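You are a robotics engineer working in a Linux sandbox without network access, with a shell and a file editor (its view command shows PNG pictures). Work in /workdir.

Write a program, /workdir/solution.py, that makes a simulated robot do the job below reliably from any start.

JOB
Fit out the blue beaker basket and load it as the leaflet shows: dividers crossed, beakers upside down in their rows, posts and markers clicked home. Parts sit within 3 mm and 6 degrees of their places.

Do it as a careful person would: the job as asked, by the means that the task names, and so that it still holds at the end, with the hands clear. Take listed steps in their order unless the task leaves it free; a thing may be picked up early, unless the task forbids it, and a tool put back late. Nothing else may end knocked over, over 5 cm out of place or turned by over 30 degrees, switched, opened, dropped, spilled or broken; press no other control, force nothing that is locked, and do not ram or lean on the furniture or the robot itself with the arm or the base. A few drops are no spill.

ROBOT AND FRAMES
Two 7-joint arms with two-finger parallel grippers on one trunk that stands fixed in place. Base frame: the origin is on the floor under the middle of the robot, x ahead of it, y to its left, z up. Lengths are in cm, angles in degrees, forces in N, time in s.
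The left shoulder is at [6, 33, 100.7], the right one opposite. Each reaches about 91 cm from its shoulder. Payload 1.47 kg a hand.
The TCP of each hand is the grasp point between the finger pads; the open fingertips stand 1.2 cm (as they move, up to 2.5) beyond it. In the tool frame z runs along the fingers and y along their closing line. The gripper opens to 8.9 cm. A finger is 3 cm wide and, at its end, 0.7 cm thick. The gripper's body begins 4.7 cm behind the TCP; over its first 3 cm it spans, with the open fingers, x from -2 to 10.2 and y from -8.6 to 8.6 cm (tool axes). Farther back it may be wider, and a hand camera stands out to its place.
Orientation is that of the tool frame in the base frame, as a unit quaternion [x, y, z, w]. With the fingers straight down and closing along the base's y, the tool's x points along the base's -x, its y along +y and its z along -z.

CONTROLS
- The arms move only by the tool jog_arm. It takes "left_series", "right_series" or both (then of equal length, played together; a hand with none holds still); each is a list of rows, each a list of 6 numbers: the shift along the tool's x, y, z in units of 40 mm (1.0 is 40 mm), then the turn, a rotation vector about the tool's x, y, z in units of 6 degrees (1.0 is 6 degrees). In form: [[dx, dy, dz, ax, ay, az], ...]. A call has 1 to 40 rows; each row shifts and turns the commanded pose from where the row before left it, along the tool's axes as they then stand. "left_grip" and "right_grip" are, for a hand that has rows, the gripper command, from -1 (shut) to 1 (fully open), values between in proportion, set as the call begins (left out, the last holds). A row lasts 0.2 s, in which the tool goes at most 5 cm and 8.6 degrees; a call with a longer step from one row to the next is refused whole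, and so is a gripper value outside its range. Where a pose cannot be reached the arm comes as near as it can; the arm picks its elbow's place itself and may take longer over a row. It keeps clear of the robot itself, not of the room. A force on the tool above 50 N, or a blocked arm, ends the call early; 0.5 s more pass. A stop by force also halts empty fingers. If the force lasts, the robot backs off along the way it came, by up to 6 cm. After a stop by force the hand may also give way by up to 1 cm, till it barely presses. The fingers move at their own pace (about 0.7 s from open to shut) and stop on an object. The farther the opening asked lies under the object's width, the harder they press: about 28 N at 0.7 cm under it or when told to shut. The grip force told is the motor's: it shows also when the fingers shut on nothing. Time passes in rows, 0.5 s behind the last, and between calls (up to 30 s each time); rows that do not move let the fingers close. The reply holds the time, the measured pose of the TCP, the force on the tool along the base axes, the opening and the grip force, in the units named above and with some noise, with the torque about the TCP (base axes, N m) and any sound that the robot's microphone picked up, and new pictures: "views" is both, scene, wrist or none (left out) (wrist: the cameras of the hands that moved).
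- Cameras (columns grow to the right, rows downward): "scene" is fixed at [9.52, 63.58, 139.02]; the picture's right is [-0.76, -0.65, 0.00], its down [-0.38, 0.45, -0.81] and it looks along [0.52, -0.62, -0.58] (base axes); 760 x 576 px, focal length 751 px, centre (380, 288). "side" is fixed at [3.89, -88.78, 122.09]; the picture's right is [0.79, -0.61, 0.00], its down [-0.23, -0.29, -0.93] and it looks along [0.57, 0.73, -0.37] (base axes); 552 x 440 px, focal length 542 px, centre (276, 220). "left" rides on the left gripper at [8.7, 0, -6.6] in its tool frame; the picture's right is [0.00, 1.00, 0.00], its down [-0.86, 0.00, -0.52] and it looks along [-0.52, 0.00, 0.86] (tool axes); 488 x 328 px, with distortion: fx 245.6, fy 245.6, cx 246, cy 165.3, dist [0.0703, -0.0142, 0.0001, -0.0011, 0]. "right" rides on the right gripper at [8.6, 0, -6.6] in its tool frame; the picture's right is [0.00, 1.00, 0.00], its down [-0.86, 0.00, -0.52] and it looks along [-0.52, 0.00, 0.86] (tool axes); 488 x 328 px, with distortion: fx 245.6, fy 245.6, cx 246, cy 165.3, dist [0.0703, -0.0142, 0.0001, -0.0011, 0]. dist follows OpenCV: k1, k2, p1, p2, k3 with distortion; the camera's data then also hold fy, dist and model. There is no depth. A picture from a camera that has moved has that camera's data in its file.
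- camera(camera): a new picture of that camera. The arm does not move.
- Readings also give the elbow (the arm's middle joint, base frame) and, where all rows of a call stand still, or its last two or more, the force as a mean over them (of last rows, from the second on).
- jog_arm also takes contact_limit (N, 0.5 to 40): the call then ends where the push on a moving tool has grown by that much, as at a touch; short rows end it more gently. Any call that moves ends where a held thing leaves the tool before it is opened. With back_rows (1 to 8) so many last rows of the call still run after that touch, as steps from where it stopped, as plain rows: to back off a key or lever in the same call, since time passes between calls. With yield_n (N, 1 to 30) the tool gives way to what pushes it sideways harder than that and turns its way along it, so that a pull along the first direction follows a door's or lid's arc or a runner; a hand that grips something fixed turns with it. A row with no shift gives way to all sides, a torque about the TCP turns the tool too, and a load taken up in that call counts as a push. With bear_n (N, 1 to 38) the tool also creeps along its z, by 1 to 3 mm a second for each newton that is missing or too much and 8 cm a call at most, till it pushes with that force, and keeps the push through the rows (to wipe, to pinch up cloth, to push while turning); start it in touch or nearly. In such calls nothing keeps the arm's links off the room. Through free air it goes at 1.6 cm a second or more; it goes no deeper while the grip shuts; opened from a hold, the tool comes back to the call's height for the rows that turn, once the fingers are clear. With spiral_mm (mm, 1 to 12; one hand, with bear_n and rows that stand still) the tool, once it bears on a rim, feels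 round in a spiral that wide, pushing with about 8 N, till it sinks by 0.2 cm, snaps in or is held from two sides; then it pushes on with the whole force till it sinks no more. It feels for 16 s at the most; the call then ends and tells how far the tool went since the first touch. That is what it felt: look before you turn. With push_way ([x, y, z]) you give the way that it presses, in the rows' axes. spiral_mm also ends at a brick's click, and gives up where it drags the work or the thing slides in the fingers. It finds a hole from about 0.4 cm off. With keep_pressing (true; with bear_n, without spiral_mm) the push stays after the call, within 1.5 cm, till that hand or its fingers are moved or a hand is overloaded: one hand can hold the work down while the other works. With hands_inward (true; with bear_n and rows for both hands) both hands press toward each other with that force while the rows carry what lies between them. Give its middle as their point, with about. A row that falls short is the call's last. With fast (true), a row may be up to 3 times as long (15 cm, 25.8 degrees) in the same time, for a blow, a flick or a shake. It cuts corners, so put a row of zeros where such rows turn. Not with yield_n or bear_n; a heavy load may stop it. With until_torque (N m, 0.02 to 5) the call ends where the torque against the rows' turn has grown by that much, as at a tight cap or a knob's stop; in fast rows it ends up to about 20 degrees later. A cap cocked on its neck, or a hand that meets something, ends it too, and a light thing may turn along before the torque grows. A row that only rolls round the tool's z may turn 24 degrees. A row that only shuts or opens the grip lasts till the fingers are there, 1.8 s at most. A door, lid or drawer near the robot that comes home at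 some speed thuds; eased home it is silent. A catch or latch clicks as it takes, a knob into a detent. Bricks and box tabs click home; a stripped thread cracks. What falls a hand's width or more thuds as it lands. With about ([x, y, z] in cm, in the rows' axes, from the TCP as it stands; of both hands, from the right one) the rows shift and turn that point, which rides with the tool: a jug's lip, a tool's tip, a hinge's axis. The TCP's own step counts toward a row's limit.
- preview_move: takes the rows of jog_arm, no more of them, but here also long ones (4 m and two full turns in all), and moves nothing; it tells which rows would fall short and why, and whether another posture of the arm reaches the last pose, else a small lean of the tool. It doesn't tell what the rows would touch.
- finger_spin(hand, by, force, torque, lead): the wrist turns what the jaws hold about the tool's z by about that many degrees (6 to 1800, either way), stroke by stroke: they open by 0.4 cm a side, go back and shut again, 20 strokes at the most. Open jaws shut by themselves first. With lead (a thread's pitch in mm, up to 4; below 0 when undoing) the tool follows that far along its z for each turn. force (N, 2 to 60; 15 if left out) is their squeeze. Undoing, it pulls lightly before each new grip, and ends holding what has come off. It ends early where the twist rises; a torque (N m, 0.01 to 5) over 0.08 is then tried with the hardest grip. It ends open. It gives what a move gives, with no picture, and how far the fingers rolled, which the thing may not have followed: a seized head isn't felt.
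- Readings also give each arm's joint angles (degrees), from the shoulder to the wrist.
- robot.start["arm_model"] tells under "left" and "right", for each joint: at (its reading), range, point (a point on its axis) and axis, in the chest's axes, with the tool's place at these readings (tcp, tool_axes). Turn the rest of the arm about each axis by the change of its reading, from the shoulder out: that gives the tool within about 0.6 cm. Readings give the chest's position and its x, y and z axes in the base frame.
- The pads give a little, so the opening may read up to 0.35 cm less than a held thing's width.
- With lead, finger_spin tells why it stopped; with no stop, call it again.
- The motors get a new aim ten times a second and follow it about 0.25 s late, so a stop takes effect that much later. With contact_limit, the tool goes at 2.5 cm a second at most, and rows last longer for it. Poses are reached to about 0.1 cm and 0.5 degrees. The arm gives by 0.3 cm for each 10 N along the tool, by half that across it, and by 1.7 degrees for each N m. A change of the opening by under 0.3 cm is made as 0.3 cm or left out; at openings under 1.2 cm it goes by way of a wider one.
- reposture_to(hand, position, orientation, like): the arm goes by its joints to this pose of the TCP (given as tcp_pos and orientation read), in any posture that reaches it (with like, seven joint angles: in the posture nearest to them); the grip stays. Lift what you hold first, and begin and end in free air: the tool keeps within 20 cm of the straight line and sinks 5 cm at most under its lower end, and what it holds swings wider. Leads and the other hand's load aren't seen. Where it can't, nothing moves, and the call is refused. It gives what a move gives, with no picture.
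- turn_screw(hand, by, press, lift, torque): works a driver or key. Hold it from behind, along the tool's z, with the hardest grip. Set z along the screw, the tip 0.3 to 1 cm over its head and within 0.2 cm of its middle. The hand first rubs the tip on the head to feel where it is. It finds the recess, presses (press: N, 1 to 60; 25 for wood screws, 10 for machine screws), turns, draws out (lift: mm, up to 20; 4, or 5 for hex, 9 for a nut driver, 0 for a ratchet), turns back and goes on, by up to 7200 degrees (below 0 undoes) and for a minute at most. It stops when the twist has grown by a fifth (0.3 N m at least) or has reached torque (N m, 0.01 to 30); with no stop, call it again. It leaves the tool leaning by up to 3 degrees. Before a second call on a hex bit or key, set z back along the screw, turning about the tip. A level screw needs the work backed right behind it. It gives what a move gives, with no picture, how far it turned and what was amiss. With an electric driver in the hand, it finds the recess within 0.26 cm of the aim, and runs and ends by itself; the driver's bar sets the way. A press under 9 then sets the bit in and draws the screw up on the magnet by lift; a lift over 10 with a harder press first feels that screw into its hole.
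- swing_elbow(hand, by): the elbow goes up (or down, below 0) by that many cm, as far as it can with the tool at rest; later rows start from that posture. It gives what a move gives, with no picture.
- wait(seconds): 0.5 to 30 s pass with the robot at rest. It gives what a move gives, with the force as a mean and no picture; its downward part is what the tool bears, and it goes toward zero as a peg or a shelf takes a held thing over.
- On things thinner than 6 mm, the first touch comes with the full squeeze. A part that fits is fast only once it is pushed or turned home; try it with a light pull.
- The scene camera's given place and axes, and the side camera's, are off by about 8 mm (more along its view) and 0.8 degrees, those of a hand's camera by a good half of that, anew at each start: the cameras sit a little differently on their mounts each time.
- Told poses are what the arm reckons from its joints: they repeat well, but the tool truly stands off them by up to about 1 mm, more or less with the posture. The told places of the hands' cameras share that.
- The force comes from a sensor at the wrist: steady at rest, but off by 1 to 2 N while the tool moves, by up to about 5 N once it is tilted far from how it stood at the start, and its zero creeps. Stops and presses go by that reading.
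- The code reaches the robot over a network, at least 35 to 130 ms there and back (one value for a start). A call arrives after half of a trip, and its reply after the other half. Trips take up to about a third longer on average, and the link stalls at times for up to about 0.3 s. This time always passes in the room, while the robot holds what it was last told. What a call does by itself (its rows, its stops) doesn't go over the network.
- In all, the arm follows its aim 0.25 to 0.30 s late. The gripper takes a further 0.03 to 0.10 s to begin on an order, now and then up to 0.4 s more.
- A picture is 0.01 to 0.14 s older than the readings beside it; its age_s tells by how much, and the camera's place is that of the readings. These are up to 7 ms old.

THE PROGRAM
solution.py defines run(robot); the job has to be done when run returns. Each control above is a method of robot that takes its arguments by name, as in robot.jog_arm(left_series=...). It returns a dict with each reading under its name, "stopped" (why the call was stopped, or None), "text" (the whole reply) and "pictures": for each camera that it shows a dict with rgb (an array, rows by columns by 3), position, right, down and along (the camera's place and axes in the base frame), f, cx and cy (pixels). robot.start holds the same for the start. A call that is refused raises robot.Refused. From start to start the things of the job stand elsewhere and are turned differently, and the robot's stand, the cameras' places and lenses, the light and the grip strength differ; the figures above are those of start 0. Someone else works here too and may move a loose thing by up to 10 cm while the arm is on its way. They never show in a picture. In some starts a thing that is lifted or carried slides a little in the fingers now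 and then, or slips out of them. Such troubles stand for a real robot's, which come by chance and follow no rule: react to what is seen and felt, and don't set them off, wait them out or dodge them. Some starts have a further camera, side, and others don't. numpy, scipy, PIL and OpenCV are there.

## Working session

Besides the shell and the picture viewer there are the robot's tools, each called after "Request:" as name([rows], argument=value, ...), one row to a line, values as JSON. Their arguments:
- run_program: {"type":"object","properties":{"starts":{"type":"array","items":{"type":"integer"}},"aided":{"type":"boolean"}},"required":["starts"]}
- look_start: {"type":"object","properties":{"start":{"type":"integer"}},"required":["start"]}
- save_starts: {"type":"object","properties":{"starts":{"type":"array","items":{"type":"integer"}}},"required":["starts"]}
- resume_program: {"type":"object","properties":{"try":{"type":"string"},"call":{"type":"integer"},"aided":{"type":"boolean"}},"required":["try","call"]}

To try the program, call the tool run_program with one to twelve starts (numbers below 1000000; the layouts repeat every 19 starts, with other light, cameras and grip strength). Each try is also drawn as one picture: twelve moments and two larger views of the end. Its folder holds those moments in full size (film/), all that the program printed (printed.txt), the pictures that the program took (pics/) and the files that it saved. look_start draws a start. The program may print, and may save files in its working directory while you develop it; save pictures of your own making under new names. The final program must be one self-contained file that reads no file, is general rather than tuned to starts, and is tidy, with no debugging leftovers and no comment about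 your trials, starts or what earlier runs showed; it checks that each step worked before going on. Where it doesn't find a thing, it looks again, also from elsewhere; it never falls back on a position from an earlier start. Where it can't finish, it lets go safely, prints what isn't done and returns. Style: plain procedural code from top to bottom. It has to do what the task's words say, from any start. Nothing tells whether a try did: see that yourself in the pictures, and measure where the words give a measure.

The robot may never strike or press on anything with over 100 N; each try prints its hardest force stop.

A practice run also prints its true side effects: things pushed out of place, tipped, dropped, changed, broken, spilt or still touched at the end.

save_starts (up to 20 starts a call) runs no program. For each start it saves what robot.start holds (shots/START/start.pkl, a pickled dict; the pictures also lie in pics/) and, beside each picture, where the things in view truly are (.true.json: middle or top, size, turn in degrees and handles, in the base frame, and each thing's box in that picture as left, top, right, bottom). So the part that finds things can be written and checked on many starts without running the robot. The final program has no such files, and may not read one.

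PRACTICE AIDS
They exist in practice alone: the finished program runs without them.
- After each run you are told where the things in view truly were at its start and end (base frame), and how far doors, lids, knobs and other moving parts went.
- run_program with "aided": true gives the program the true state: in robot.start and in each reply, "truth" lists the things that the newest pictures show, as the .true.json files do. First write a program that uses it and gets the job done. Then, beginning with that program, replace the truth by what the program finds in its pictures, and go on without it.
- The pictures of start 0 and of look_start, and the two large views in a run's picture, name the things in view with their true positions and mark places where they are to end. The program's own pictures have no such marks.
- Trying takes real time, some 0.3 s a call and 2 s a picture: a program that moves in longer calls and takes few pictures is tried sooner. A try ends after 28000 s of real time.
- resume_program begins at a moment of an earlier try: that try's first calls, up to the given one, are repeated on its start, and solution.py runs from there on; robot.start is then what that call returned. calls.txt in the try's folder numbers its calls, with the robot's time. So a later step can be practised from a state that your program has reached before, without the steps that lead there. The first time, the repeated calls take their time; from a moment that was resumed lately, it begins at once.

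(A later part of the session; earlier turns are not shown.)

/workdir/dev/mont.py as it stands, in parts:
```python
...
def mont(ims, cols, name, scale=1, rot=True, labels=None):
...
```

```bash
cd /workdir && ls -la . src dev runs && cat src/a_head.py
```

```text
.:
total 60
drwxr-xr-x  9 agent agent  4096 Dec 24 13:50 .
drwxr-xr-x 22 root  root   4096 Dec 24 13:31 ..
drwxr-xr-x  2 agent agent  4096 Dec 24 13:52 dev
drwxr-xr-x  2 agent agent  4096 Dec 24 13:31 pics
drwxr-xr-x  7 agent agent  4096 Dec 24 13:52 runs
drwxr-xr-x 21 agent agent  4096 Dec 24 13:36 shots
-rw-r--r--  1 agent agent 21877 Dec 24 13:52 solution.py
drwxr-xr-x  2 agent agent  4096 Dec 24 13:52 src
drwxr-xr-x  3 agent agent  4096 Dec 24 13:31 start0
drwxr-xr-x  2 agent agent  4096 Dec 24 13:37 v

dev:
total 3360
drwxr-xr-x 2 agent agent    4096 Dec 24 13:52 .
drwxr-xr-x 9 agent agent    4096 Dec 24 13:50 ..
-rw-r--r-- 1 agent agent     260 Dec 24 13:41 cal003.pkl
-rw-r--r-- 1 agent agent    2920 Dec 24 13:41 cal1.py
-rw-r--r-- 1 agent agent    1230 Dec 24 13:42 cal2.py
-rw-r--r-- 1 agent agent 3381936 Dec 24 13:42 cams003.pkl
-rw-r--r-- 1 agent agent    1698 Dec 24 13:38 e1.py
-rw-r--r-- 1 agent agent    4126 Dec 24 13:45 e2.py
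-rw-r--r-- 1 agent agent    1807 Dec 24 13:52 e3.py
-rw-r--r-- 1 agent agent    1877 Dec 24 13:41 geo.py
-rw-r--r-- 1 agent agent    2405 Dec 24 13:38 lib0.py
-rw-r--r-- 1 agent agent    1210 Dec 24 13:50 meas.py
-rw-r--r-- 1 agent agent     833 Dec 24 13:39 mont.py
-rw-r--r-- 1 agent agent    1087 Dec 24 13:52 rec.py

runs:
total 28
drwxr-xr-x 7 agent agent 4096 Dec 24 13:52 .
drwxr-xr-x 9 agent agent 4096 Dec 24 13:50 ..
drwxr-xr-x 3 agent agent 4096 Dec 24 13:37 002_start17
drwxr-xr-x 4 agent agent 4096 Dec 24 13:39 003_start0
drwxr-xr-x 4 agent agent 4096 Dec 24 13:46 004_start0
drwxr-xr-x 4 agent agent 4096 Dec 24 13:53 005_start11
drwxr-xr-x 4 agent agent 4096 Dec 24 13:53 005_start18

src:
total 32
drwxr-xr-x 2 agent agent 4096 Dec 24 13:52 .
drwxr-xr-x 9 agent agent 4096 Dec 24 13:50 ..
-rw-r--r-- 1 agent agent 9721 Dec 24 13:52 a_head.py
-rw-r--r-- 1 agent agent 9262 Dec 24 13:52 b_move.py
"""Fit out the blue beaker basket and load it as its leaflet shows.

Every thing is modelled as a few convex solids. The same solids serve to find a thing (their outline is
fitted to the edges in the hand cameras' pictures) and to keep the hands clear of it. Lengths are in cm,
angles in degrees, and a pose is a 4 x 4 matrix in the robot's base frame.
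"""
import itertools

import cv2
import numpy as np
from scipy.ndimage import map_coordinates, maximum_filter
from scipy.optimize import least_squares
from scipy.spatial import ConvexHull
from scipy.spatial.transform import Rotation

HANDS = ("left", "right")
BEAKERS = ("red beaker", "white beaker", "steel beaker")
DIVIDERS = ("white divider", "yellow divider")
MARKERS = ("orange marker", "green marker")

# The basket's frame: origin on the table under the middle of the floor grid, studs toward -x.
FLOOR, WALL_TOP, WALL_IN, WALL_OUT = 0.5, 4.5, 12.1, 12.43
GROOVE, CELL, SOCKET, POST_FOOT = 4.0, 8.05, 13.15, 2.0
STUD_X, STUD_Y, TAB_TOP, STUD_TOP = -13.9, 7.0, 3.0, 4.0

HEIGHT = {"red beaker": 9.5, "white beaker": 8.5, "steel beaker": 7.6, "white divider": 5.4,
          "yellow divider": 5.4, "post": 9.0, "orange marker": 2.4, "green marker": 2.4}
TABLE_DEPTH, TABLE_LENGTH = 44.0, 102.0

# The arm: from the TCP to the wrist's cross link, that link, and from there to the shoulder when stretched.
HAND_LENGTH, WRIST_LINK, STRETCH = 24.7, 7.6, 64.8
FULL_OPEN = 8.9


# ---------------------------------------------------------------- poses

def shift(x=0.0, y=0.0, z=0.0):
    pose = np.eye(4)
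    pose[:3, 3] = x, y, z
    return pose


def turn(axis, degrees):
    pose = np.eye(4)
    pose[:3, :3] = Rotation.from_euler(axis, degrees, degrees=True).as_matrix()
    return pose


def nudge(step):
    """The pose for a shift and a rotation vector, given as six numbers."""
    pose = shift(*step[:3])
    pose[:3, :3] = Rotation.from_rotvec(step[3:6], degrees=True).as_matrix()
    return pose


def as_step(pose):
    return np.r_[pose[:3, 3], Rotation.from_matrix(pose[:3, :3]).as_rotvec(degrees=True)]


def inverse(pose):
    return np.linalg.inv(pose)


def apply(pose, points):
    return np.asarray(points) @ pose[:3, :3].T + pose[:3, 3]


def raised(pose, by):
    return shift(z=by) @ pose


def unit(vectors):
    return vectors / (np.linalg.norm(vectors, axis=-1, keepdims=True) + 1e-12)


def heading(pose):
    """The turn of a pose about the vertical, told by its y axis."""
    return np.degrees(np.arctan2(-pose[0, 1], pose[1, 1]))


def lean(pose):
    return np.degrees(np.arccos(np.clip(pose[2, 2], -1, 1)))


def pointing(yaw, pitch):
    """Fingers down, closing along y; pitched so that the tips lead and the camera trails; then yawed."""
    return turn("z", yaw) @ turn("y", 180 - pitch)


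# ---------------------------------------------------------------- shapes

def solid(corners, spacing=0.4):
    """A convex solid: its face planes, and samples along its edges with the normals of the two faces."""
    corners = np.asarray(corners, float)
    hull = ConvexHull(corners)
    samples = []
    for face, (triangle, neighbours) in enumerate(zip(hull.simplices, hull.neighbors)):
        for k, other in enumerate(neighbours):
            first, second = hull.equations[face, :3], hull.equations[other, :3]
            if other > face and first @ second < 0.99999:
                a, b = corners[np.delete(triangle, k)]
                length = np.linalg.norm(b - a)
                count = max(1, round(length / spacing))
                samples += [(a + (i + 0.5) / count * (b - a), (b - a) / length, first, second) for i in range(count)]
    return {"planes": np.unique(hull.equations.round(5), axis=0), "edges": np.array(samples),
            "triangles": corners[hull.simplices], "low": corners.min(0), "high": corners.max(0)}


def box(xs, ys, zs, spacing=0.4):
    return solid(list(itertools.product(xs, ys, zs)), spacing)


def revolved(profile, x=0.0, y=0.0, sides=40, spacing=0.3):
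    angles = np.arange(sides) * 2 * np.pi / sides
    return solid([(x + r * np.cos(a), y + r * np.sin(a), z) for r, z in profile for a in angles], spacing)


def basket_shape():
    parts = []
    for bar in np.arange(-11, 12, 2):
        across, along = (bar - 0.3, bar + 0.3), (-12, 12)
        parts += [box(across, along, (0.18, FLOOR), 2 / 3), box(along, across, (0.18, FLOOR), 2 / 3)]
    for side in (-1, 1):
        across, along = (side * WALL_IN, side * WALL_OUT), (-WALL_OUT, WALL_OUT)
        parts += [box(across, along, (0, WALL_TOP)), box(along, across, (0, WALL_TOP)),
                  box((-15.05, -WALL_OUT), (side * STUD_Y - 1.1, side * STUD_Y + 1.1), (2.2, TAB_TOP), 0.3),
                  revolved([(0.35, TAB_TOP), (0.35, STUD_TOP)], STUD_X, side * STUD_Y, 8)]
        parts += [revolved([(1.2, 0), (1.2, WALL_TOP - 0.08), (1.12, WALL_TOP)], side * SOCKET, y, 24)
                  for y in (-SOCKET, SOCKET)]
    return parts


def divider_shape(slots_up):
    outline = [(12.03, 0), (12.03, 5.0), (11.63, 5.4)]
    return [solid([(side * x, y, z if slots_up else 5.4 - z) for x, z in outline
                   for side in (-1, 1) for y in (-0.15, 0.15)])]


def leaflet_shape():
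    """The leaflet on its stand; the origin is its lower left corner."""
    return [solid([(x, y, z) for x, z in ((0, 0), (15.2, 26.2), (17.5, 26.2), (17.5, 0)) for y in (0, -42.4)], 1.0)]


SHAPES = {
    "basket": basket_shape(),
    "white divider": divider_shape(True),
    "yellow divider": divider_shape(False),
    "post": [revolved([(0.95, 2.5), (0.95, 8.85), (0.8, 9.0)], sides=24),
             revolved([(0.5, 0), (0.67, 0.2), (0.67, 2.5)], sides=24)],
    "table": [box((0, TABLE_DEPTH), (-TABLE_LENGTH, 0), (-2.0, 0), 1.5)],
    "wall": [box((TABLE_DEPTH, 99), (-200, 100), (-99, 36), 99), box((TABLE_DEPTH - 2, 99), (-200, 100), (36, 99), 99)],
    "leaflet": leaflet_shape(),
}
for name in BEAKERS:
    SHAPES[name] = [revolved([(3.1, 0), (2.25, HEIGHT[name] - 0.25), (2.05, HEIGHT[name])])]
for name in MARKERS:
    SHAPES[name] = [revolved([(0.95, 0), (0.95, 2.2), (0.78, 2.4)], sides=24, spacing=0.15)]


def fingertips(width):
    """How far the fingertips stand beyond the TCP: the fingers swing forward as they close."""
    return 1.2 + np.sqrt(5.5 ** 2 - (width / 2 - 0.9) ** 2) - 4.2


def finger_shape(width):
    tip, pad = fingertips(width), width / 2
    parts = []
    for side in (-1, 1):
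        blade = [(1.25, 0, 0), (1.25, 0.7, 0), (1.5, 0, 0.3), (1.5, 0.7, 0.3), (1.5, 0, 4.0), (1.5, 1.1, 4.0)]
        knuckle = [(1.5, 0.2, 4.0), (1.5, 1.6, 3.9), (1.2, 3.1, 5.5), (1.2, 3.2, 6.7), (1.5, 0.5, 5.5)]
        link = [(0.8, 3.2, 5.6), (0.8, 4.15, 7.6), (0.8, 4.0, 9.5), (0.8, 0.8, 7.0)]
        parts += [solid([(k * x, side * (pad + y), tip - z) for x, y, z in corners for k in (-1, 1)])
                  for corners in (blade, knuckle, link)]
    return parts


def palm_shape():
    """The gripper's body, the box on its back, the camera with its bracket, and the wrist."""
    body = [(k * x, side * y, z) for x, y, z in ((2.0, 3.5, -4.7), (3.4, 5.3, -9.0), (3.8, 4.2, -15.0))
            for k in (-1, 1) for side in (-1, 1)]
    mount = shift(8.7, 0, -6.6) @ turn("y", -31)
    camera = apply(mount, list(itertools.product((-1.5, 1.5), (-1.6, 1.6), (-2.2, 0.9))))
    bracket = [(x, y, z + k) for x, z in ((3.0, -11.5), (9.0, -7.8)) for y in (-0.6, 0.6) for k in (-0.6, 0.6)]
    return [solid(body), box((-6.3, -3.0), (-2.2, 2.2), (-12.5, -7.0)), solid(camera), solid(bracket),
            revolved([(4.6, -15.0), (4.6, -30.0)], sides=12)]


def skin(parts, spacing=0.9):
    """Points spread over the surface of some solids, their corners and edges included."""
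    points = []
    for a, b, c in np.concatenate([part["triangles"] for part in parts]):
        n = int(np.ceil(max(np.linalg.norm(a - b), np.linalg.norm(b - c), np.linalg.norm(c - a)) / spacing))
        points += [(i * a + j * b + (n - i - j) * c) / n for i in range(n + 1) for j in range(n + 1 - i)]
    points = np.r_[np.concatenate([part["triangles"].reshape(-1, 3) for part in parts]), points]
    return points[np.unique(np.round(points / (0.7 * spacing)), axis=0, return_index=True)[1]]


PALM = palm_shape()
PALM_SKIN = np.r_[skin(PALM[:4], 1.1), skin(PALM[4:], 2.0)]


def hand_skin(width):
    return np.r_[skin(finger_shape(width), 0.7), PALM_SKIN]


def gaps(points, things, far=3.0):
    """For each point, how far it is from the nearest of the things (at most `far`; below 0 inside one)."""
    flat = points.reshape(-1, 3)
    gap = np.full(len(flat), far)
    for thing in things:
        parts = SHAPES[thing["kind"]]
        low = np.min([part["low"] for part in parts], 0) - far
        high = np.max([part["high"] for part in parts], 0) + far
        corners = apply(thing["pose"], list(itertools.product(*zip(low, high))))
        near = np.flatnonzero(flat[:, 2] < corners[:, 2].max())
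        near = near[((flat[near, :2] > corners[:, :2].min(0)) & (flat[near, :2] < corners[:, :2].max(0))).all(1)]
        local = apply(inverse(thing["pose"]), flat[near])
        for part in parts:
            close = np.flatnonzero(((local > part["low"] - far) & (local < part["high"] + far)).all(1))
            if len(close):
                distance = (local[close] @ part["planes"][:, :3].T + part["planes"][:, 3]).max(1)
                gap[near[close]] = np.minimum(gap[near[close]], distance)
    return gap.reshape(points.shape[:-1])


def clearances(poses, points, things):
    """For each pose of a body given by its points, its gap to the things."""
    poses = np.asarray(poses)
    placed = points @ poses[:, :3, :3].transpose(0, 2, 1) + poses[:, None, :3, 3]
    return gaps(placed, things).min(1)
```

```bash
cd /workdir && cat src/b_move.py && cat dev/e3.py dev/rec.py dev/geo.py
```

```text
# ---------------------------------------------------------------- moving the arms

def note(job, reply):
    """Keep a reply's readings, and whatever was heard."""
    job["readings"].update(reply)
    job["heard"] += " " + str(reply.get("heard", ""))
    return reply


def tool(job, hand):
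    pose = shift(*job["readings"][hand + "_tcp_pos"])
    pose[:3, :3] = Rotation.from_quat(job["readings"][hand + "_orientation"]).as_matrix()
    return pose


def opening(job, hand):
    return job["readings"][hand + "_width"]


def force(job, hand):
    return np.array(job["readings"][hand + "_ft_force"])


def rows_through(start, poses, step, angle):
    """Rows for jog_arm that lead straight from pose to pose."""
    rows = []
    for goal in poses:
        way = as_step(inverse(start) @ goal)
        count = max(1, int(np.ceil(max(np.linalg.norm(way[:3]) / step, np.linalg.norm(way[3:]) / angle))))
        for k in range(count):
            along = Rotation.from_rotvec(-way[3:] * k / count, degrees=True).apply(way[:3] / count)
            rows.append(np.r_[along / 4, way[3:] / count / 6].tolist())
        start = goal
    return rows


def jog(job, hand, rows, **options):
    return note(job, job["robot"].jog_arm(**{hand + "_series": rows}, **options))


def glide(job, hand, poses, step=3.0, **options):
    """Lead the tool through some poses. Tells why it stopped short, or None."""
    rows = rows_through(job["aim"][hand], poses, step, 7.0)
    stopped = None
    while rows and not stopped:
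        reply = jog(job, hand, rows[:40], **options)
        stopped = reply["stopped"] or ("fell short" if "short" in reply["text"] else None)
        rows = rows[40:]
    job["aim"][hand] = poses[-1]
    miss = as_step(inverse(poses[-1]) @ tool(job, hand))
    off_aim = np.linalg.norm(miss[:3]) > 0.3 or np.linalg.norm(miss[3:]) > 1.2
    if stopped or (off_aim and np.linalg.norm(force(job, hand)) < 4):
        job["aim"][hand] = tool(job, hand)
    return stopped


def set_fingers(job, hand, width):
    jog(job, hand, [[0.0] * 6], **{hand + "_grip": float(np.clip(2 * width / FULL_OPEN - 1, -1, 1))})
    return opening(job, hand)


def in_reach(job, hand, poses):
    """Whether the arm, from its present posture, can follow a path."""
    rows = rows_through(job["aim"][hand], poses, 60.0, 60.0)
    try:
        return "fall short" not in job["robot"].preview_move(**{hand + "_series": rows})["text"]
    except job["robot"].Refused:
        return False


def arm_strain(job, hand, poses):
    """For each pose: how much the arm could still stretch, how far it is from being folded up, the wrist's
    bearing from the shoulder, and the hand's roll from the stop where its camera faces the shoulder."""
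    poses = np.asarray(poses)
    axis = poses[:, :3, 2]
    arm = poses[:, :3, 3] - HAND_LENGTH * axis - job["shoulder"][hand]
    along = (arm * axis).sum(1)
    across = np.linalg.norm(arm - along[:, None] * axis, axis=1)
    span = np.hypot(across - WRIST_LINK, along)
    bearing = np.degrees(np.arctan2(arm[:, 1], arm[:, 0]))
    roll = (np.degrees(np.arctan2(-poses[:, 0, 1], poses[:, 1, 1])) - bearing) % 360
    return STRETCH - span, np.minimum(span - 15, np.hypot(arm[:, 0], arm[:, 1]) - 14), bearing, roll


def arm_cost(job, hand, poses):
    """A penalty for poses near the limits of the arm; infinite beyond them."""
    stretch, fold, _, roll = arm_strain(job, hand, poses)
    to_stop = np.minimum(roll, 360 - roll)
    cost = (0.15 * np.maximum(3 - stretch, 0) ** 2 + 0.02 * np.maximum(8 - fold, 0) ** 2
            + 0.004 * np.maximum(25 - to_stop, 0) ** 2)
    return np.where((stretch < 0.3) | (fold < 0) | (to_stop < 7), np.inf, cost)


def present_roll(job, hand):
    wrist = job["readings"][hand + "_joint angles"][6]
    guess = 180 + wrist if hand == "left" else 180 - wrist
    roll = arm_strain(job, hand, [job["aim"][hand]])[3][0]
    return roll + 360 * round((guess - roll) / 360)


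def route(job, hand, start, start_roll, goal, points, things):
    """A way up, across and down that keeps the hand's points clear of the things, as low as may be.
    The hand rolls the way round that its wrist allows. Gives the poses of the part across, or None."""
    _, _, bearing, roll = arm_strain(job, hand, [start, goal])
    spin = roll[1] - start_roll + bearing[1] - bearing[0]
    tilts = [turn("z", -heading(pose)) @ shift(*-pose[:3, 3]) @ pose for pose in (start, goal)]
    tilt = as_step(inverse(tilts[0]) @ tilts[1])
    count = int(max(np.linalg.norm(goal[:3, 3] - start[:3, 3]) / 2, abs(spin) / 8, np.linalg.norm(tilt) / 8)) + 2
    shares = np.linspace(0, 1, count)
    turned = np.array([turn("z", heading(start) + t * spin) @ tilts[0] @ nudge(t * tilt) for t in shares])
    bow = np.minimum(1, 4 * np.minimum(shares, 1 - shares))
    floor = min(start[2, 3], goal[2, 3])
    for back, rise in sorted(itertools.product((0, 5, 10, 18), np.arange(0, 24, 1.5)), key=lambda o: o[0] + o[1]):
        ends = np.array([start[:3, 3], goal[:3, 3]])
        ends[:, 2] = np.maximum(ends[:, 2], floor + rise)
        turned[:, :3, 3] = ends[0] + shares[:, None] * (ends[1] - ends[0]) - np.outer(bow, (back, 0, 0))
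        room = clearances(turned, points, things)
        wanted = np.minimum(1.3, np.minimum(room[0] + 4 * shares, room[-1] + 4 * (1 - shares)) - 0.05)
        at_ends = clearances([raised(turned[0], 1.5), raised(turned[-1], 1.5)], points, things)
        if (room >= wanted).all() and min(room[0], room[-1]) > 0.2 and (room[[0, -1]] > np.minimum(at_ends - 0.6, 1.2)).all():
            keep = np.unique(np.linspace(0, count - 1, 9 if back else min(9, 2 + int(abs(spin) / 25))).round())
            return [turned[int(k)].copy() for k in keep]
    return None


def load_points(job, hand):
    """The hand's points, with those of what it holds."""
    points = hand_skin(opening(job, hand))
    thing = job["held"][hand]
    if thing is not None:
        points = np.r_[points, apply(thing["in hand"], skin(SHAPES[thing["kind"]]))]
    return points


def obstacles(job, *but):
    skip = (*but, *job["held"].values())
    return [thing for thing in job["things"] if not any(thing is other for other in skip)]


def raise_elbow(job, hand):
    """Bring the elbow back over the line from shoulder to wrist, where the wrist has the most room."""
    elbow = np.array(job["readings"][hand + "_elbow"]) - job["shoulder"][hand]
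    bearing = np.radians(arm_strain(job, hand, [job["aim"][hand]])[2][0])
    if abs(elbow[1] * np.cos(bearing) - elbow[0] * np.sin(bearing)) > 6:
        try:
            note(job, job["robot"].swing_elbow(hand=hand, by=20))
            job["aim"][hand] = tool(job, hand)
        except job["robot"].Refused:
            pass


def travel(job, hand, goal):
    """Take the hand to a pose by a clear way. Tells what went wrong, or None."""
    start = job["aim"][hand]
    across = route(job, hand, start, present_roll(job, hand), goal, load_points(job, hand), obstacles(job))
    if across is None:
        return "no clear way"
    if not in_reach(job, hand, across + [goal]):
        return "out of reach"
    for leg in (across[:1], across[1:], [goal]):
        if not np.allclose(leg[-1], job["aim"][hand], atol=0.01):
            stopped = glide(job, hand, leg)
            if stopped:
                return stopped
    return None


def park_pose(job, hand, roll):
    side = 1 if hand == "left" else -1
    place = job["shoulder"][hand] + (27, 14 * side, 4)
    return shift(*place) @ pointing(np.degrees(np.arctan2(14 * side, 27)) + roll, 0)


def park(job, hand):
    """Draw the hand back to its own side, out of the other's way."""
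    roll = float(np.clip(present_roll(job, hand), 35, 325))
    return travel(job, hand, park_pose(job, hand, roll))


def unwind(job, hand, roll):
    """Park the hand and give the arm its plain posture, elbow up."""
    park(job, hand)
    goal = park_pose(job, hand, roll)
    like = [-27, -35, 0, 135, 0, 80, roll - 180 if hand == "left" else 180 - roll]
    try:
        note(job, job["robot"].reposture_to(hand=hand, position=goal[:3, 3].tolist(), like=like,
                                            orientation=Rotation.from_matrix(goal[:3, :3]).as_quat().tolist()))
        job["aim"][hand] = tool(job, hand)
    except job["robot"].Refused:
        pass


def go_and_face(job, hand, point, distance, yaw, pitch=0.0):
    """Aim the hand's camera at a point from about that direction. Tells whether it got there."""
    poses, costs = [], []
    for d_yaw, d_pitch, scale in itertools.product(range(-60, 61, 15), range(-20, 31, 10), (1.0, 0.85, 1.2)):
        pose = pointing(yaw + d_yaw, pitch + d_pitch)
        camera = pose @ job["mount"][hand]
        sight = camera[:3, 2] - 0.08 * camera[:3, 1]
        poses.append(shift(*(np.asarray(point) - scale * distance * sight - camera[:3, 3])) @ pose)
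        costs.append((d_yaw / 30) ** 2 + (d_pitch / 15) ** 2 + 4 * abs(scale - 1))
    costs = costs + arm_cost(job, hand, poses)
    order = [k for k in np.argsort(costs) if np.isfinite(costs[k])]
    points = load_points(job, hand)
    clear = (k for k in order if clearances([poses[k]], points, obstacles(job))[0] > 2.0)
    return any(travel(job, hand, poses[k]) is None for k in itertools.islice(clear, 8))

def new_job(robot):
    job = {"robot": robot, "readings": dict(robot.start), "heard": "", "things": [], "held": {h: None for h in HANDS}}
    job["aim"] = {h: tool(job, h) for h in HANDS}
    job["shoulder"] = {h: np.array(robot.start["chest position"]) + robot.start["arm_model"][h]["point"][1] for h in HANDS}
    job["mount"] = {}
    for h in HANDS:
        p = robot.start["pictures"][h]
        cam = shift(*p["position"]); cam[:3, :3] = Rotation.from_matrix(np.array([p["right"], p["down"], p["along"]]).T).as_matrix()
        job["mount"][h] = inverse(tool(job, h)) @ cam
    return job

def run(robot):
    job = new_job(robot)
    b = [t for t in robot.start['truth'] if t['name'] == 'beaker basket'][0]['centre']
    B = np.array([b[0] + 0.35, b[1], 74])
    job['things'] = [dict(kind='table', pose=shift(*(B + [-23, 44, 12]))), dict(kind='wall', pose=shift(*(B + [-24, 44, 0]))), dict(kind='leaflet', pose=shift(*(B + [1, -13, 0])))]
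    unwind(job, 'left', 50); unwind(job, 'right', 300)
    for h in HANDS: print(h, job['readings'][h + '_joint angles'], job['readings'][h + '_tcp_pos'])
    views = {'right': [((0, 0), 36, -25, -10), ((0, 0), 28, -15, 15), ((0, 0), 33, -130, -5), ((-4, -33), 36, -100, -5), ((-5, -34), 36, -35, 0)],
             'left': [((0, 0), 36, 0, -10), ((0, 0), 28, 10, 15), ((0, 0), 33, 110, -5), ((-2, 28), 40, 95, -10), ((-8, 24), 40, 25, -10), ((8, 24), 36, 25, 0)]}
    for h in ('right', 'left'):
        for (x, y), d, yaw, pitch in views[h]:
            ok = go_and_face(job, h, B + [x, y, 0], d, yaw, pitch)
            T = tool(job, h)
            print(h, ok, np.round(T[:3, 3] - B, 1), round(heading(T)), round(180 - lean(T)), job['readings'][h + '_joint angles'], job['readings']['clock'])
            robot.camera(camera=h)
        print(park(job, h))


# ---- development wrapper
import pickle as _pickle, time as _time
_LOG = []
class _Rec:
    def __init__(self, robot):
        self._r = robot; self.start = robot.start; self.Refused = robot.Refused; self.n = 0
    def __getattr__(self, name):
        fn = getattr(self._r, name)
        def call(**kw):
            try:
                r = fn(**kw)
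            except self.Refused as e:
                print('   REFUSED', name, e); raise
            self.n += 1
            _LOG.append((name, kw, r))
            odd = {k: v for k, v in r.items() if v is not None and not k.startswith(('left_', 'right_', 'chest', 'pictures', 'truth', 'text', 'right joints', 'left joints', 'clock', 'every row', 'stopped in'))}
            if odd: print('   [%d] %s %s' % (self.n, name, {k: str(v)[:150] for k, v in odd.items()}))
            return r
        return call
_run = run
def run(robot):
    t = _time.process_time()
    try:
        _run(_Rec(robot))
    finally:
        print('cpu', round(_time.process_time() - t, 1))
        _pickle.dump((robot.start, _LOG), open('log.pkl', 'wb'))
import pickle, numpy as np, cv2
from scipy.spatial.transform import Rotation as Rot
from scipy.optimize import least_squares
from scipy.ndimage import map_coordinates
def axes(p): return np.array([p['right'],p['down'],p['along']],float)
def project(p, X):
    c=(np.asarray(X,float)-p['position'])@axes(p).T
    x=c[...,0]/c[...,2]; y=c[...,1]/c[...,2]
    if 'dist' in p:
        k1,k2,p1,p2,k3=p['dist']; r=x*x+y*y; g=1+r*(k1+r*(k2+r*k3))
        x,y=x*g+2*p1*x*y+p2*(r+2*x*x), y*g+p1*(r+2*y*y)+2*p2*x*y
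    return np.stack([p['cx']+p['f']*x,p['cy']+p.get('fy',p['f'])*y],-1)
def rays(p,uv):
    K=np.array([[p['f'],0,p['cx']],[0,p.get('fy',p['f']),p['cy']],[0,0,1]])
    n=cv2.undistortPoints(np.array(uv,float).reshape(-1,1,2),K,np.array(p.get('dist',np.zeros(5)),float)).reshape(-1,2)
    d=np.c_[n,np.ones(len(n))]@axes(p)
    return d/np.linalg.norm(d,axis=1)[:,None]
def hit(p,uv,val,ax=2):
    d=rays(p,uv); return p['position']+d*((val-p['position'][ax])/d[:,ax])[:,None]
def plane_view(p,o,u,v,w,h,s):
    """picture of the plane o + a*u + b*v, a in 0..w (right), b in 0..h (down), s px per cm"""
    a,b=np.meshgrid((np.arange(int(w*s))+.5)/s,(np.arange(int(h*s))+.5)/s)
    X=np.array(o)+a[...,None]*np.array(u)+b[...,None]*np.array(v)
    uv=project(p,X).astype(np.float32)
    return cv2.remap(p['rgb'],uv[...,0],uv[...,1],cv2.INTER_CUBIC)
def grid(im,s,x0=0,y0=0,sx=1,sy=1,step=1):
    im=np.ascontiguousarray(im)
    h,w=im.shape[:2]
    for k in np.arange(np.ceil(min(x0,x0+sx*w/s)),max(x0,x0+sx*w/s),step):
        c=int(round((k-x0)*sx*s)); cv2.line(im,(c,0),(c,10),(255,255,0),1); cv2.putText(im,f'{k:g}',(c-8,22),0,0.35,(255,255,0),1)
    for k in np.arange(np.ceil(min(y0,y0+sy*h/s)),max(y0,y0+sy*h/s),step):
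        c=int(round((k-y0)*sy*s)); cv2.line(im,(0,c),(10,c),(255,255,0),1); cv2.putText(im,f'{k:g}',(12,c+4),0,0.35,(255,255,0),1)
    return im
```

View /workdir/start0/pics/000_scene.png

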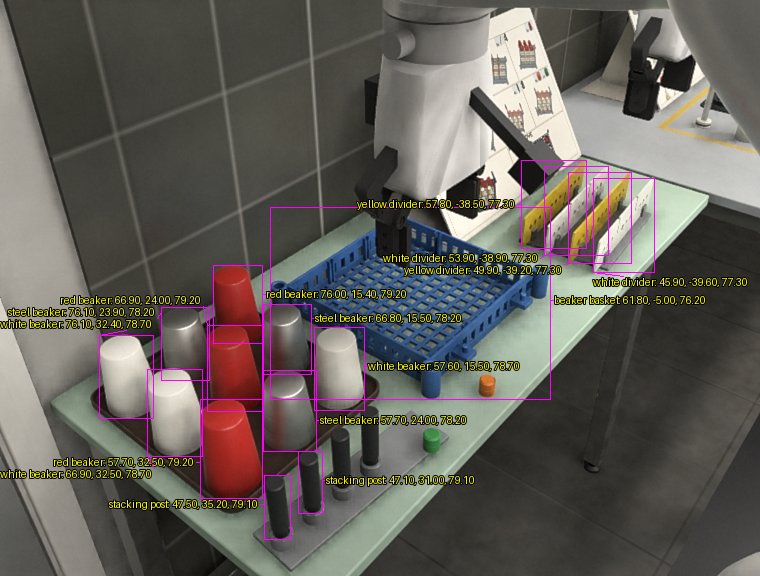

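```bash
cd /workdir && cat runs/005_start11/printed.txt | head -40; ls runs/005_start11 runs/005_start11/pics; cat dev/mont.py; cat dev/cal1.py; python -c "
import pickle
s,l=pickle.load(open('runs/005_start11/log.pkl','rb'))
print(s.keys()); print(s['truth'][:3]); print([ (t['name']) for t in s['truth']])
print(l[-1][2].keys())
print([r['pictures'] for n,k,r in l if n=='camera'][0]['right'].keys())
"
```

```text
left [-27.7, -34.4, 0.2, 134.6, 0.1, 79.9, -129.9] [33.02, 46.99, 104.69]
right [-26.3, -34.4, -0.8, 134.6, -0.3, 79.9, -119.5] [33.01, -46.96, 104.7]
right True [-6.9  3.1 25.5] -25 0 [18.4, 42.7, 29.4, 55.2, -19.8, 86.4, -112.8] 15.5
   [9] camera {'taken': ''}
right True [-8.4  2.1 16.8] -15 15 [15.2, 31.1, 27.8, 90.7, -32.0, 56.3, -109.8] 17.1
   [12] camera {'taken': ''}
right True [-0.  -0.  23.8] -130 15 [17.4, 35.7, 13.9, 70.8, -3.0, 60.4, -21.2] 22.0
   [15] camera {'taken': ''}
right True [ -3.1 -27.8  26.3] -100 5 [-8.1, 20.8, 14.2, 85.1, -0.3, 73.5, -74.9] 24.8
   [18] camera {'taken': ''}
right True [-11.2 -29.8  25.7] -35 0 [-15.0, 5.2, 19.5, 106.1, -1.9, 69.1, -139.9] 28.0
   [21] camera {'taken': ''}
None
left True [-7.7 -0.1 25.6] 0 0 [13.1, 35.2, 29.6, 67.4, -17.2, 81.4, -139.4] 35.9
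   [26] camera {'taken': ''}
left True [-8.6 -1.5 16.9] 10 15 [16.2, 28.2, 24.5, 94.4, -28.7, 52.2, -116.9] 37.5
   [29] camera {'taken': ''}
left True [-0.2 -0.2 23.8] 110 15 [16.4, 38.8, 14.6, 64.9, 0.9, 66.1, -43.3] 41.7
   [32] camera {'taken': ''}
left True [-1.8 23.8 30.5] 95 10 [-5.5, 23.8, 14.2, 74.7, 4.4, 79.6, -78.6] 44.3
   [35] camera {'taken': ''}
left True [-11.9  22.2  30.5] 25 10 [-10.8, 13.0, 23.6, 88.0, 1.0, 87.8, -142.5] 47.5
   [38] camera {'taken': ''}
left True [ 1.1 20.8 25.7] 25 0 [-1.9, 35.5, 21.1, 64.6, -12.4, 81.9, -137.9] 49.3
   [41] camera {'taken': ''}
None
cpu 0.6
runs/005_start11:
calls.txt
film
film.png
log.pkl
pics
printed.txt
solution.py

runs/005_start11/pics:
000_left.json
000_left.png
000_right.json
000_right.png
000_scene.json
000_scene.png
000_side.json
000_side.png
011_right.json
011_right.png
015_right.json
015_right.png
018_right.json
018_right.png
022_right.json
022_right.png
026_right.json
026_right.png
032_left.json
032_left.png
035_left.json
035_left.png
039_left.json
039_left.png
042_left.json
042_left.png
046_left.json
046_left.png
049_left.json
049_left.png
import sys, pickle, cv2, numpy as np
def mont(ims, cols, name, scale=1, rot=True, labels=None):
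    out=[]
    for i,im in enumerate(ims):
        im=np.ascontiguousarray(im[::-1,::-1,::-1] if rot else im[:,:,::-1])
        if scale!=1: im=cv2.resize(im,None,fx=scale,fy=scale,interpolation=cv2.INTER_CUBIC)
        cv2.putText(im,str(labels[i] if labels else i),(8,22),0,0.7,(0,255,255),2)
        out.append(im)
    while len(out)%cols: out.append(np.zeros_like(out[0]))
    cv2.imwrite(name,np.vstack([np.hstack(out[k:k+cols]) for k in range(0,len(out),cols)]))
if __name__=='__main__':
    sh=pickle.load(open(sys.argv[1],'rb')); idx=eval(sys.argv[2]); 
    mont([sh[i]['rgb'] for i in idx], int(sys.argv[3]), sys.argv[5] if len(sys.argv)>5 else 'v/a.png', float(sys.argv[4]), labels=[f"{i} {sh[i].get('tag','')}" for i in idx])
import sys; sys.path.insert(0,'dev')
from geo import *
sh=pickle.load(open('runs/003_start0/shots.pkl','rb'))
def corrected(p,c):
    A=axes(p); q=dict(p)
    q['position']=p['position']+c[:3]@A
    B=Rot.from_rotvec(np.radians(c[3:6])).as_matrix().T@A
    q['right'],q['down'],q['along']=B
    return q
def feat(p):
    im=p['rgb'].astype(np.float32)
    return (im[...,0]+im[...,1]*0.5-1.2*im[...,2])/(im.sum(-1)+30)*3
def place(b,P):
    a=np.radians(b[2]); R=np.array([[np.cos(a),-np.sin(a),0],[np.sin(a),np.cos(a),0],[0,0,1]])
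    return P@R.T+[b[0],b[1],0]
ij=np.array([(i,j) for i in range(-5,6) for j in range(-5,6)],float)
N=np.array([[1,0],[-1,0],[0,1],[0,-1]],float)
C=np.repeat(ij,4,0); NN=np.tile(N,(len(ij),1))
def model(g,C,NN,low):
    pitch,hw,zt,zb=g[:4]
    return np.c_[C*pitch+NN*hw,np.where(low,zb,zt)*np.ones(len(C))]
def measure(p,b,g,reach):
    F=feat(p); 
    cam=place([0,0,-b[2]],(p['position']-[b[0],b[1],0])[None])[0]
    P=model(g,C,NN,False); low=((cam[:2]-P[:,:2])*NN).sum(1)<0
    P=model(g,C,NN,low); T=np.c_[-NN[:,1],NN[:,0],np.zeros(len(P))]
    # wall occlusion
    t=(78.5-P[:,2])/(cam[2]-P[:,2]); W=P[:,:2]+(cam[:2]-P[:,:2])*t[:,None]
    ok=(np.abs(W).max(1)<11.3)&((place(b,P)-p['position'])@p['along']>5)
    uv=project(p,place(b,P)); d=project(p,place(b,P+T*0.3))-uv; 
    n=np.c_[d[:,1],-d[:,0]]; n/=np.linalg.norm(n,axis=1)[:,None]
    n*=np.sign(((project(p,place(b,P+np.c_[NN,np.zeros(len(P))]*0.1))-uv)*n).sum(1))[:,None]
    ok&=(uv[:,0]>8)&(uv[:,0]<480)&(uv[:,1]>8)&(uv[:,1]<320)
    s=np.arange(-reach-1,reach+1.01,0.25)
    prof=0
    for k in (-0.7,0,0.7):
        q=uv[:,None]+n[:,None]*s[None,:,None]+k*d[:,None]
        prof=prof+map_coordinates(F,[q[...,1],q[...,0]],order=1,mode='nearest')/3
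    gr=prof[:,:-8]-prof[:,8:]; ss=s[4:-4]
    k=gr.argmax(1); m=gr.max(1); w=np.maximum(gr-0.6*m[:,None],0)*(np.abs(ss[None]-ss[k][:,None])<2); off=(w*ss).sum(1)/(w.sum(1)+1e-9)
    ok&=(m>0.15)&(k>0)&(k<len(ss)-1)
    # fingers
    ok&=~((uv[:,1]>215)&(np.abs(uv[:,0]-246)>85))
    return C[ok],NN[ok],low[ok],(uv+n*off[:,None])[ok],n[ok]
if __name__=='__main__':
    idx=[10,11,12,13,14,15,16]
    x=np.r_[np.zeros(6),62.2,-4.8,0, 2,0.7,74.5,74.1, 0]
    for it,reach in enumerate([6,5,4,3,2,2,2]):
        use=idx[:3] if it<2 else idx
        obs=[measure(corrected(sh[i],x),x[6:9],x[9:],reach) for i in use]
        def res(x,parts=False):
            r=[((project(corrected(sh[i],x),place(x[6:9],model(x[9:],c,n,low)))-uv)*nn).sum(1)+x[13] for i,(c,n,low,uv,nn) in zip(use,obs)]
            if parts: return r
            return np.r_[np.concatenate(r),x[:3]/0.5*0.3,x[3:6]/0.5*0.3,(x[9]-2)*(1000 if it<3 else 0),(x[11:13]-[74.5,74.1])*(100 if it<3 else 0)]
        x=least_squares(res,x,loss='soft_l1',f_scale=0.4).x
        print(np.round(x,3),[(len(r),round(float(np.median(np.abs(r))),2)) for r in res(x,True)])
    pickle.dump(x,open('dev/cal003.pkl','wb'))
dict_keys(['stopped', 'text', 'clock', 'left_tcp_pos', 'left_orientation', 'left_ft_force', 'left_wrist_torque', 'left_width', 'left_grasp_force', 'left_joint angles', 'left_elbow', 'right_tcp_pos', 'right_orientation', 'right_ft_force', 'right_wrist_torque', 'right_width', 'right_grasp_force', 'right_joint angles', 'right_elbow', 'chest position', 'chest axes', 'truth', 'pictures', 'arm_model'])
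[{'name': 'beaker basket', 'centre': [66.8, 0.0, 76.2], 'size': [28.7, 29.4, 4.5], 'yaw': -90.0, 'tilt': 0, 'foot_top_z': [74.0, 78.5]}, {'name': 'yellow divider', 'centre': [63.4, -37.9, 77.3], 'size': [24.1, 0.3, 5.4], 'yaw': -98.0, 'tilt': 0, 'foot_top_z': [74.6, 80.0]}, {'name': 'white divider', 'centre': [59.4, -37.3, 77.3], 'size': [24.1, 0.3, 5.4], 'yaw': -98.0, 'tilt': 0, 'foot_top_z': [74.6, 80.0]}]
['beaker basket', 'yellow divider', 'white divider', 'yellow divider', 'white divider', 'red beaker', 'red beaker', 'red beaker', 'white beaker', 'white beaker', 'white beaker', 'steel beaker', 'steel beaker', 'steel beaker', 'stacking post', 'stacking post']
dict_keys(['stopped', 'text', 'clock', 'left_tcp_pos', 'left_orientation', 'left_ft_force', 'left_wrist_torque', 'left_width', 'left_grasp_force', 'left_joint angles', 'left_elbow', 'right_tcp_pos', 'right_orientation', 'right_ft_force', 'right_wrist_torque', 'right_width', 'right_grasp_force', 'right_joint angles', 'right_elbow', "left joints allow a turn about the tool's z of", 'chest position', 'chest axes', 'truth', 'pictures'])
dict_keys(['position', 'right', 'down', 'along', 'f', 'cx', 'cy', 'fy', 'dist', 'model', 'age_s', 'rgb'])
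```

```bash
cd /workdir && cat > dev/ml.py <<'EOF'
import sys,pickle; sys.path.insert(0,'dev')
from mont import mont
s,l=pickle.load(open(sys.argv[1]+'/log.pkl','rb'))
ims=[(i+1,c,p) for i,(n,k,r) in enumerate(l) for c,p in (r.get('pictures') or {}).items()]
idx=eval(sys.argv[2]) if len(sys.argv)>2 else range(len(ims))
cols=int(sys.argv[3]) if len(sys.argv)>3 else 4
sc=float(sys.argv[4]) if len(sys.argv)>4 else 1
idx=[i for i in idx if i<len(ims)]
mont([ims[i][2]['rgb'] for i in idx],cols,'v/a.png',sc,labels=[f'{i} c{ims[i][0]} {ims[i][1]}' for i in idx])
EOF
python dev/ml.py runs/005_start11 "range(11)" 3
```

```text
(no output)
```

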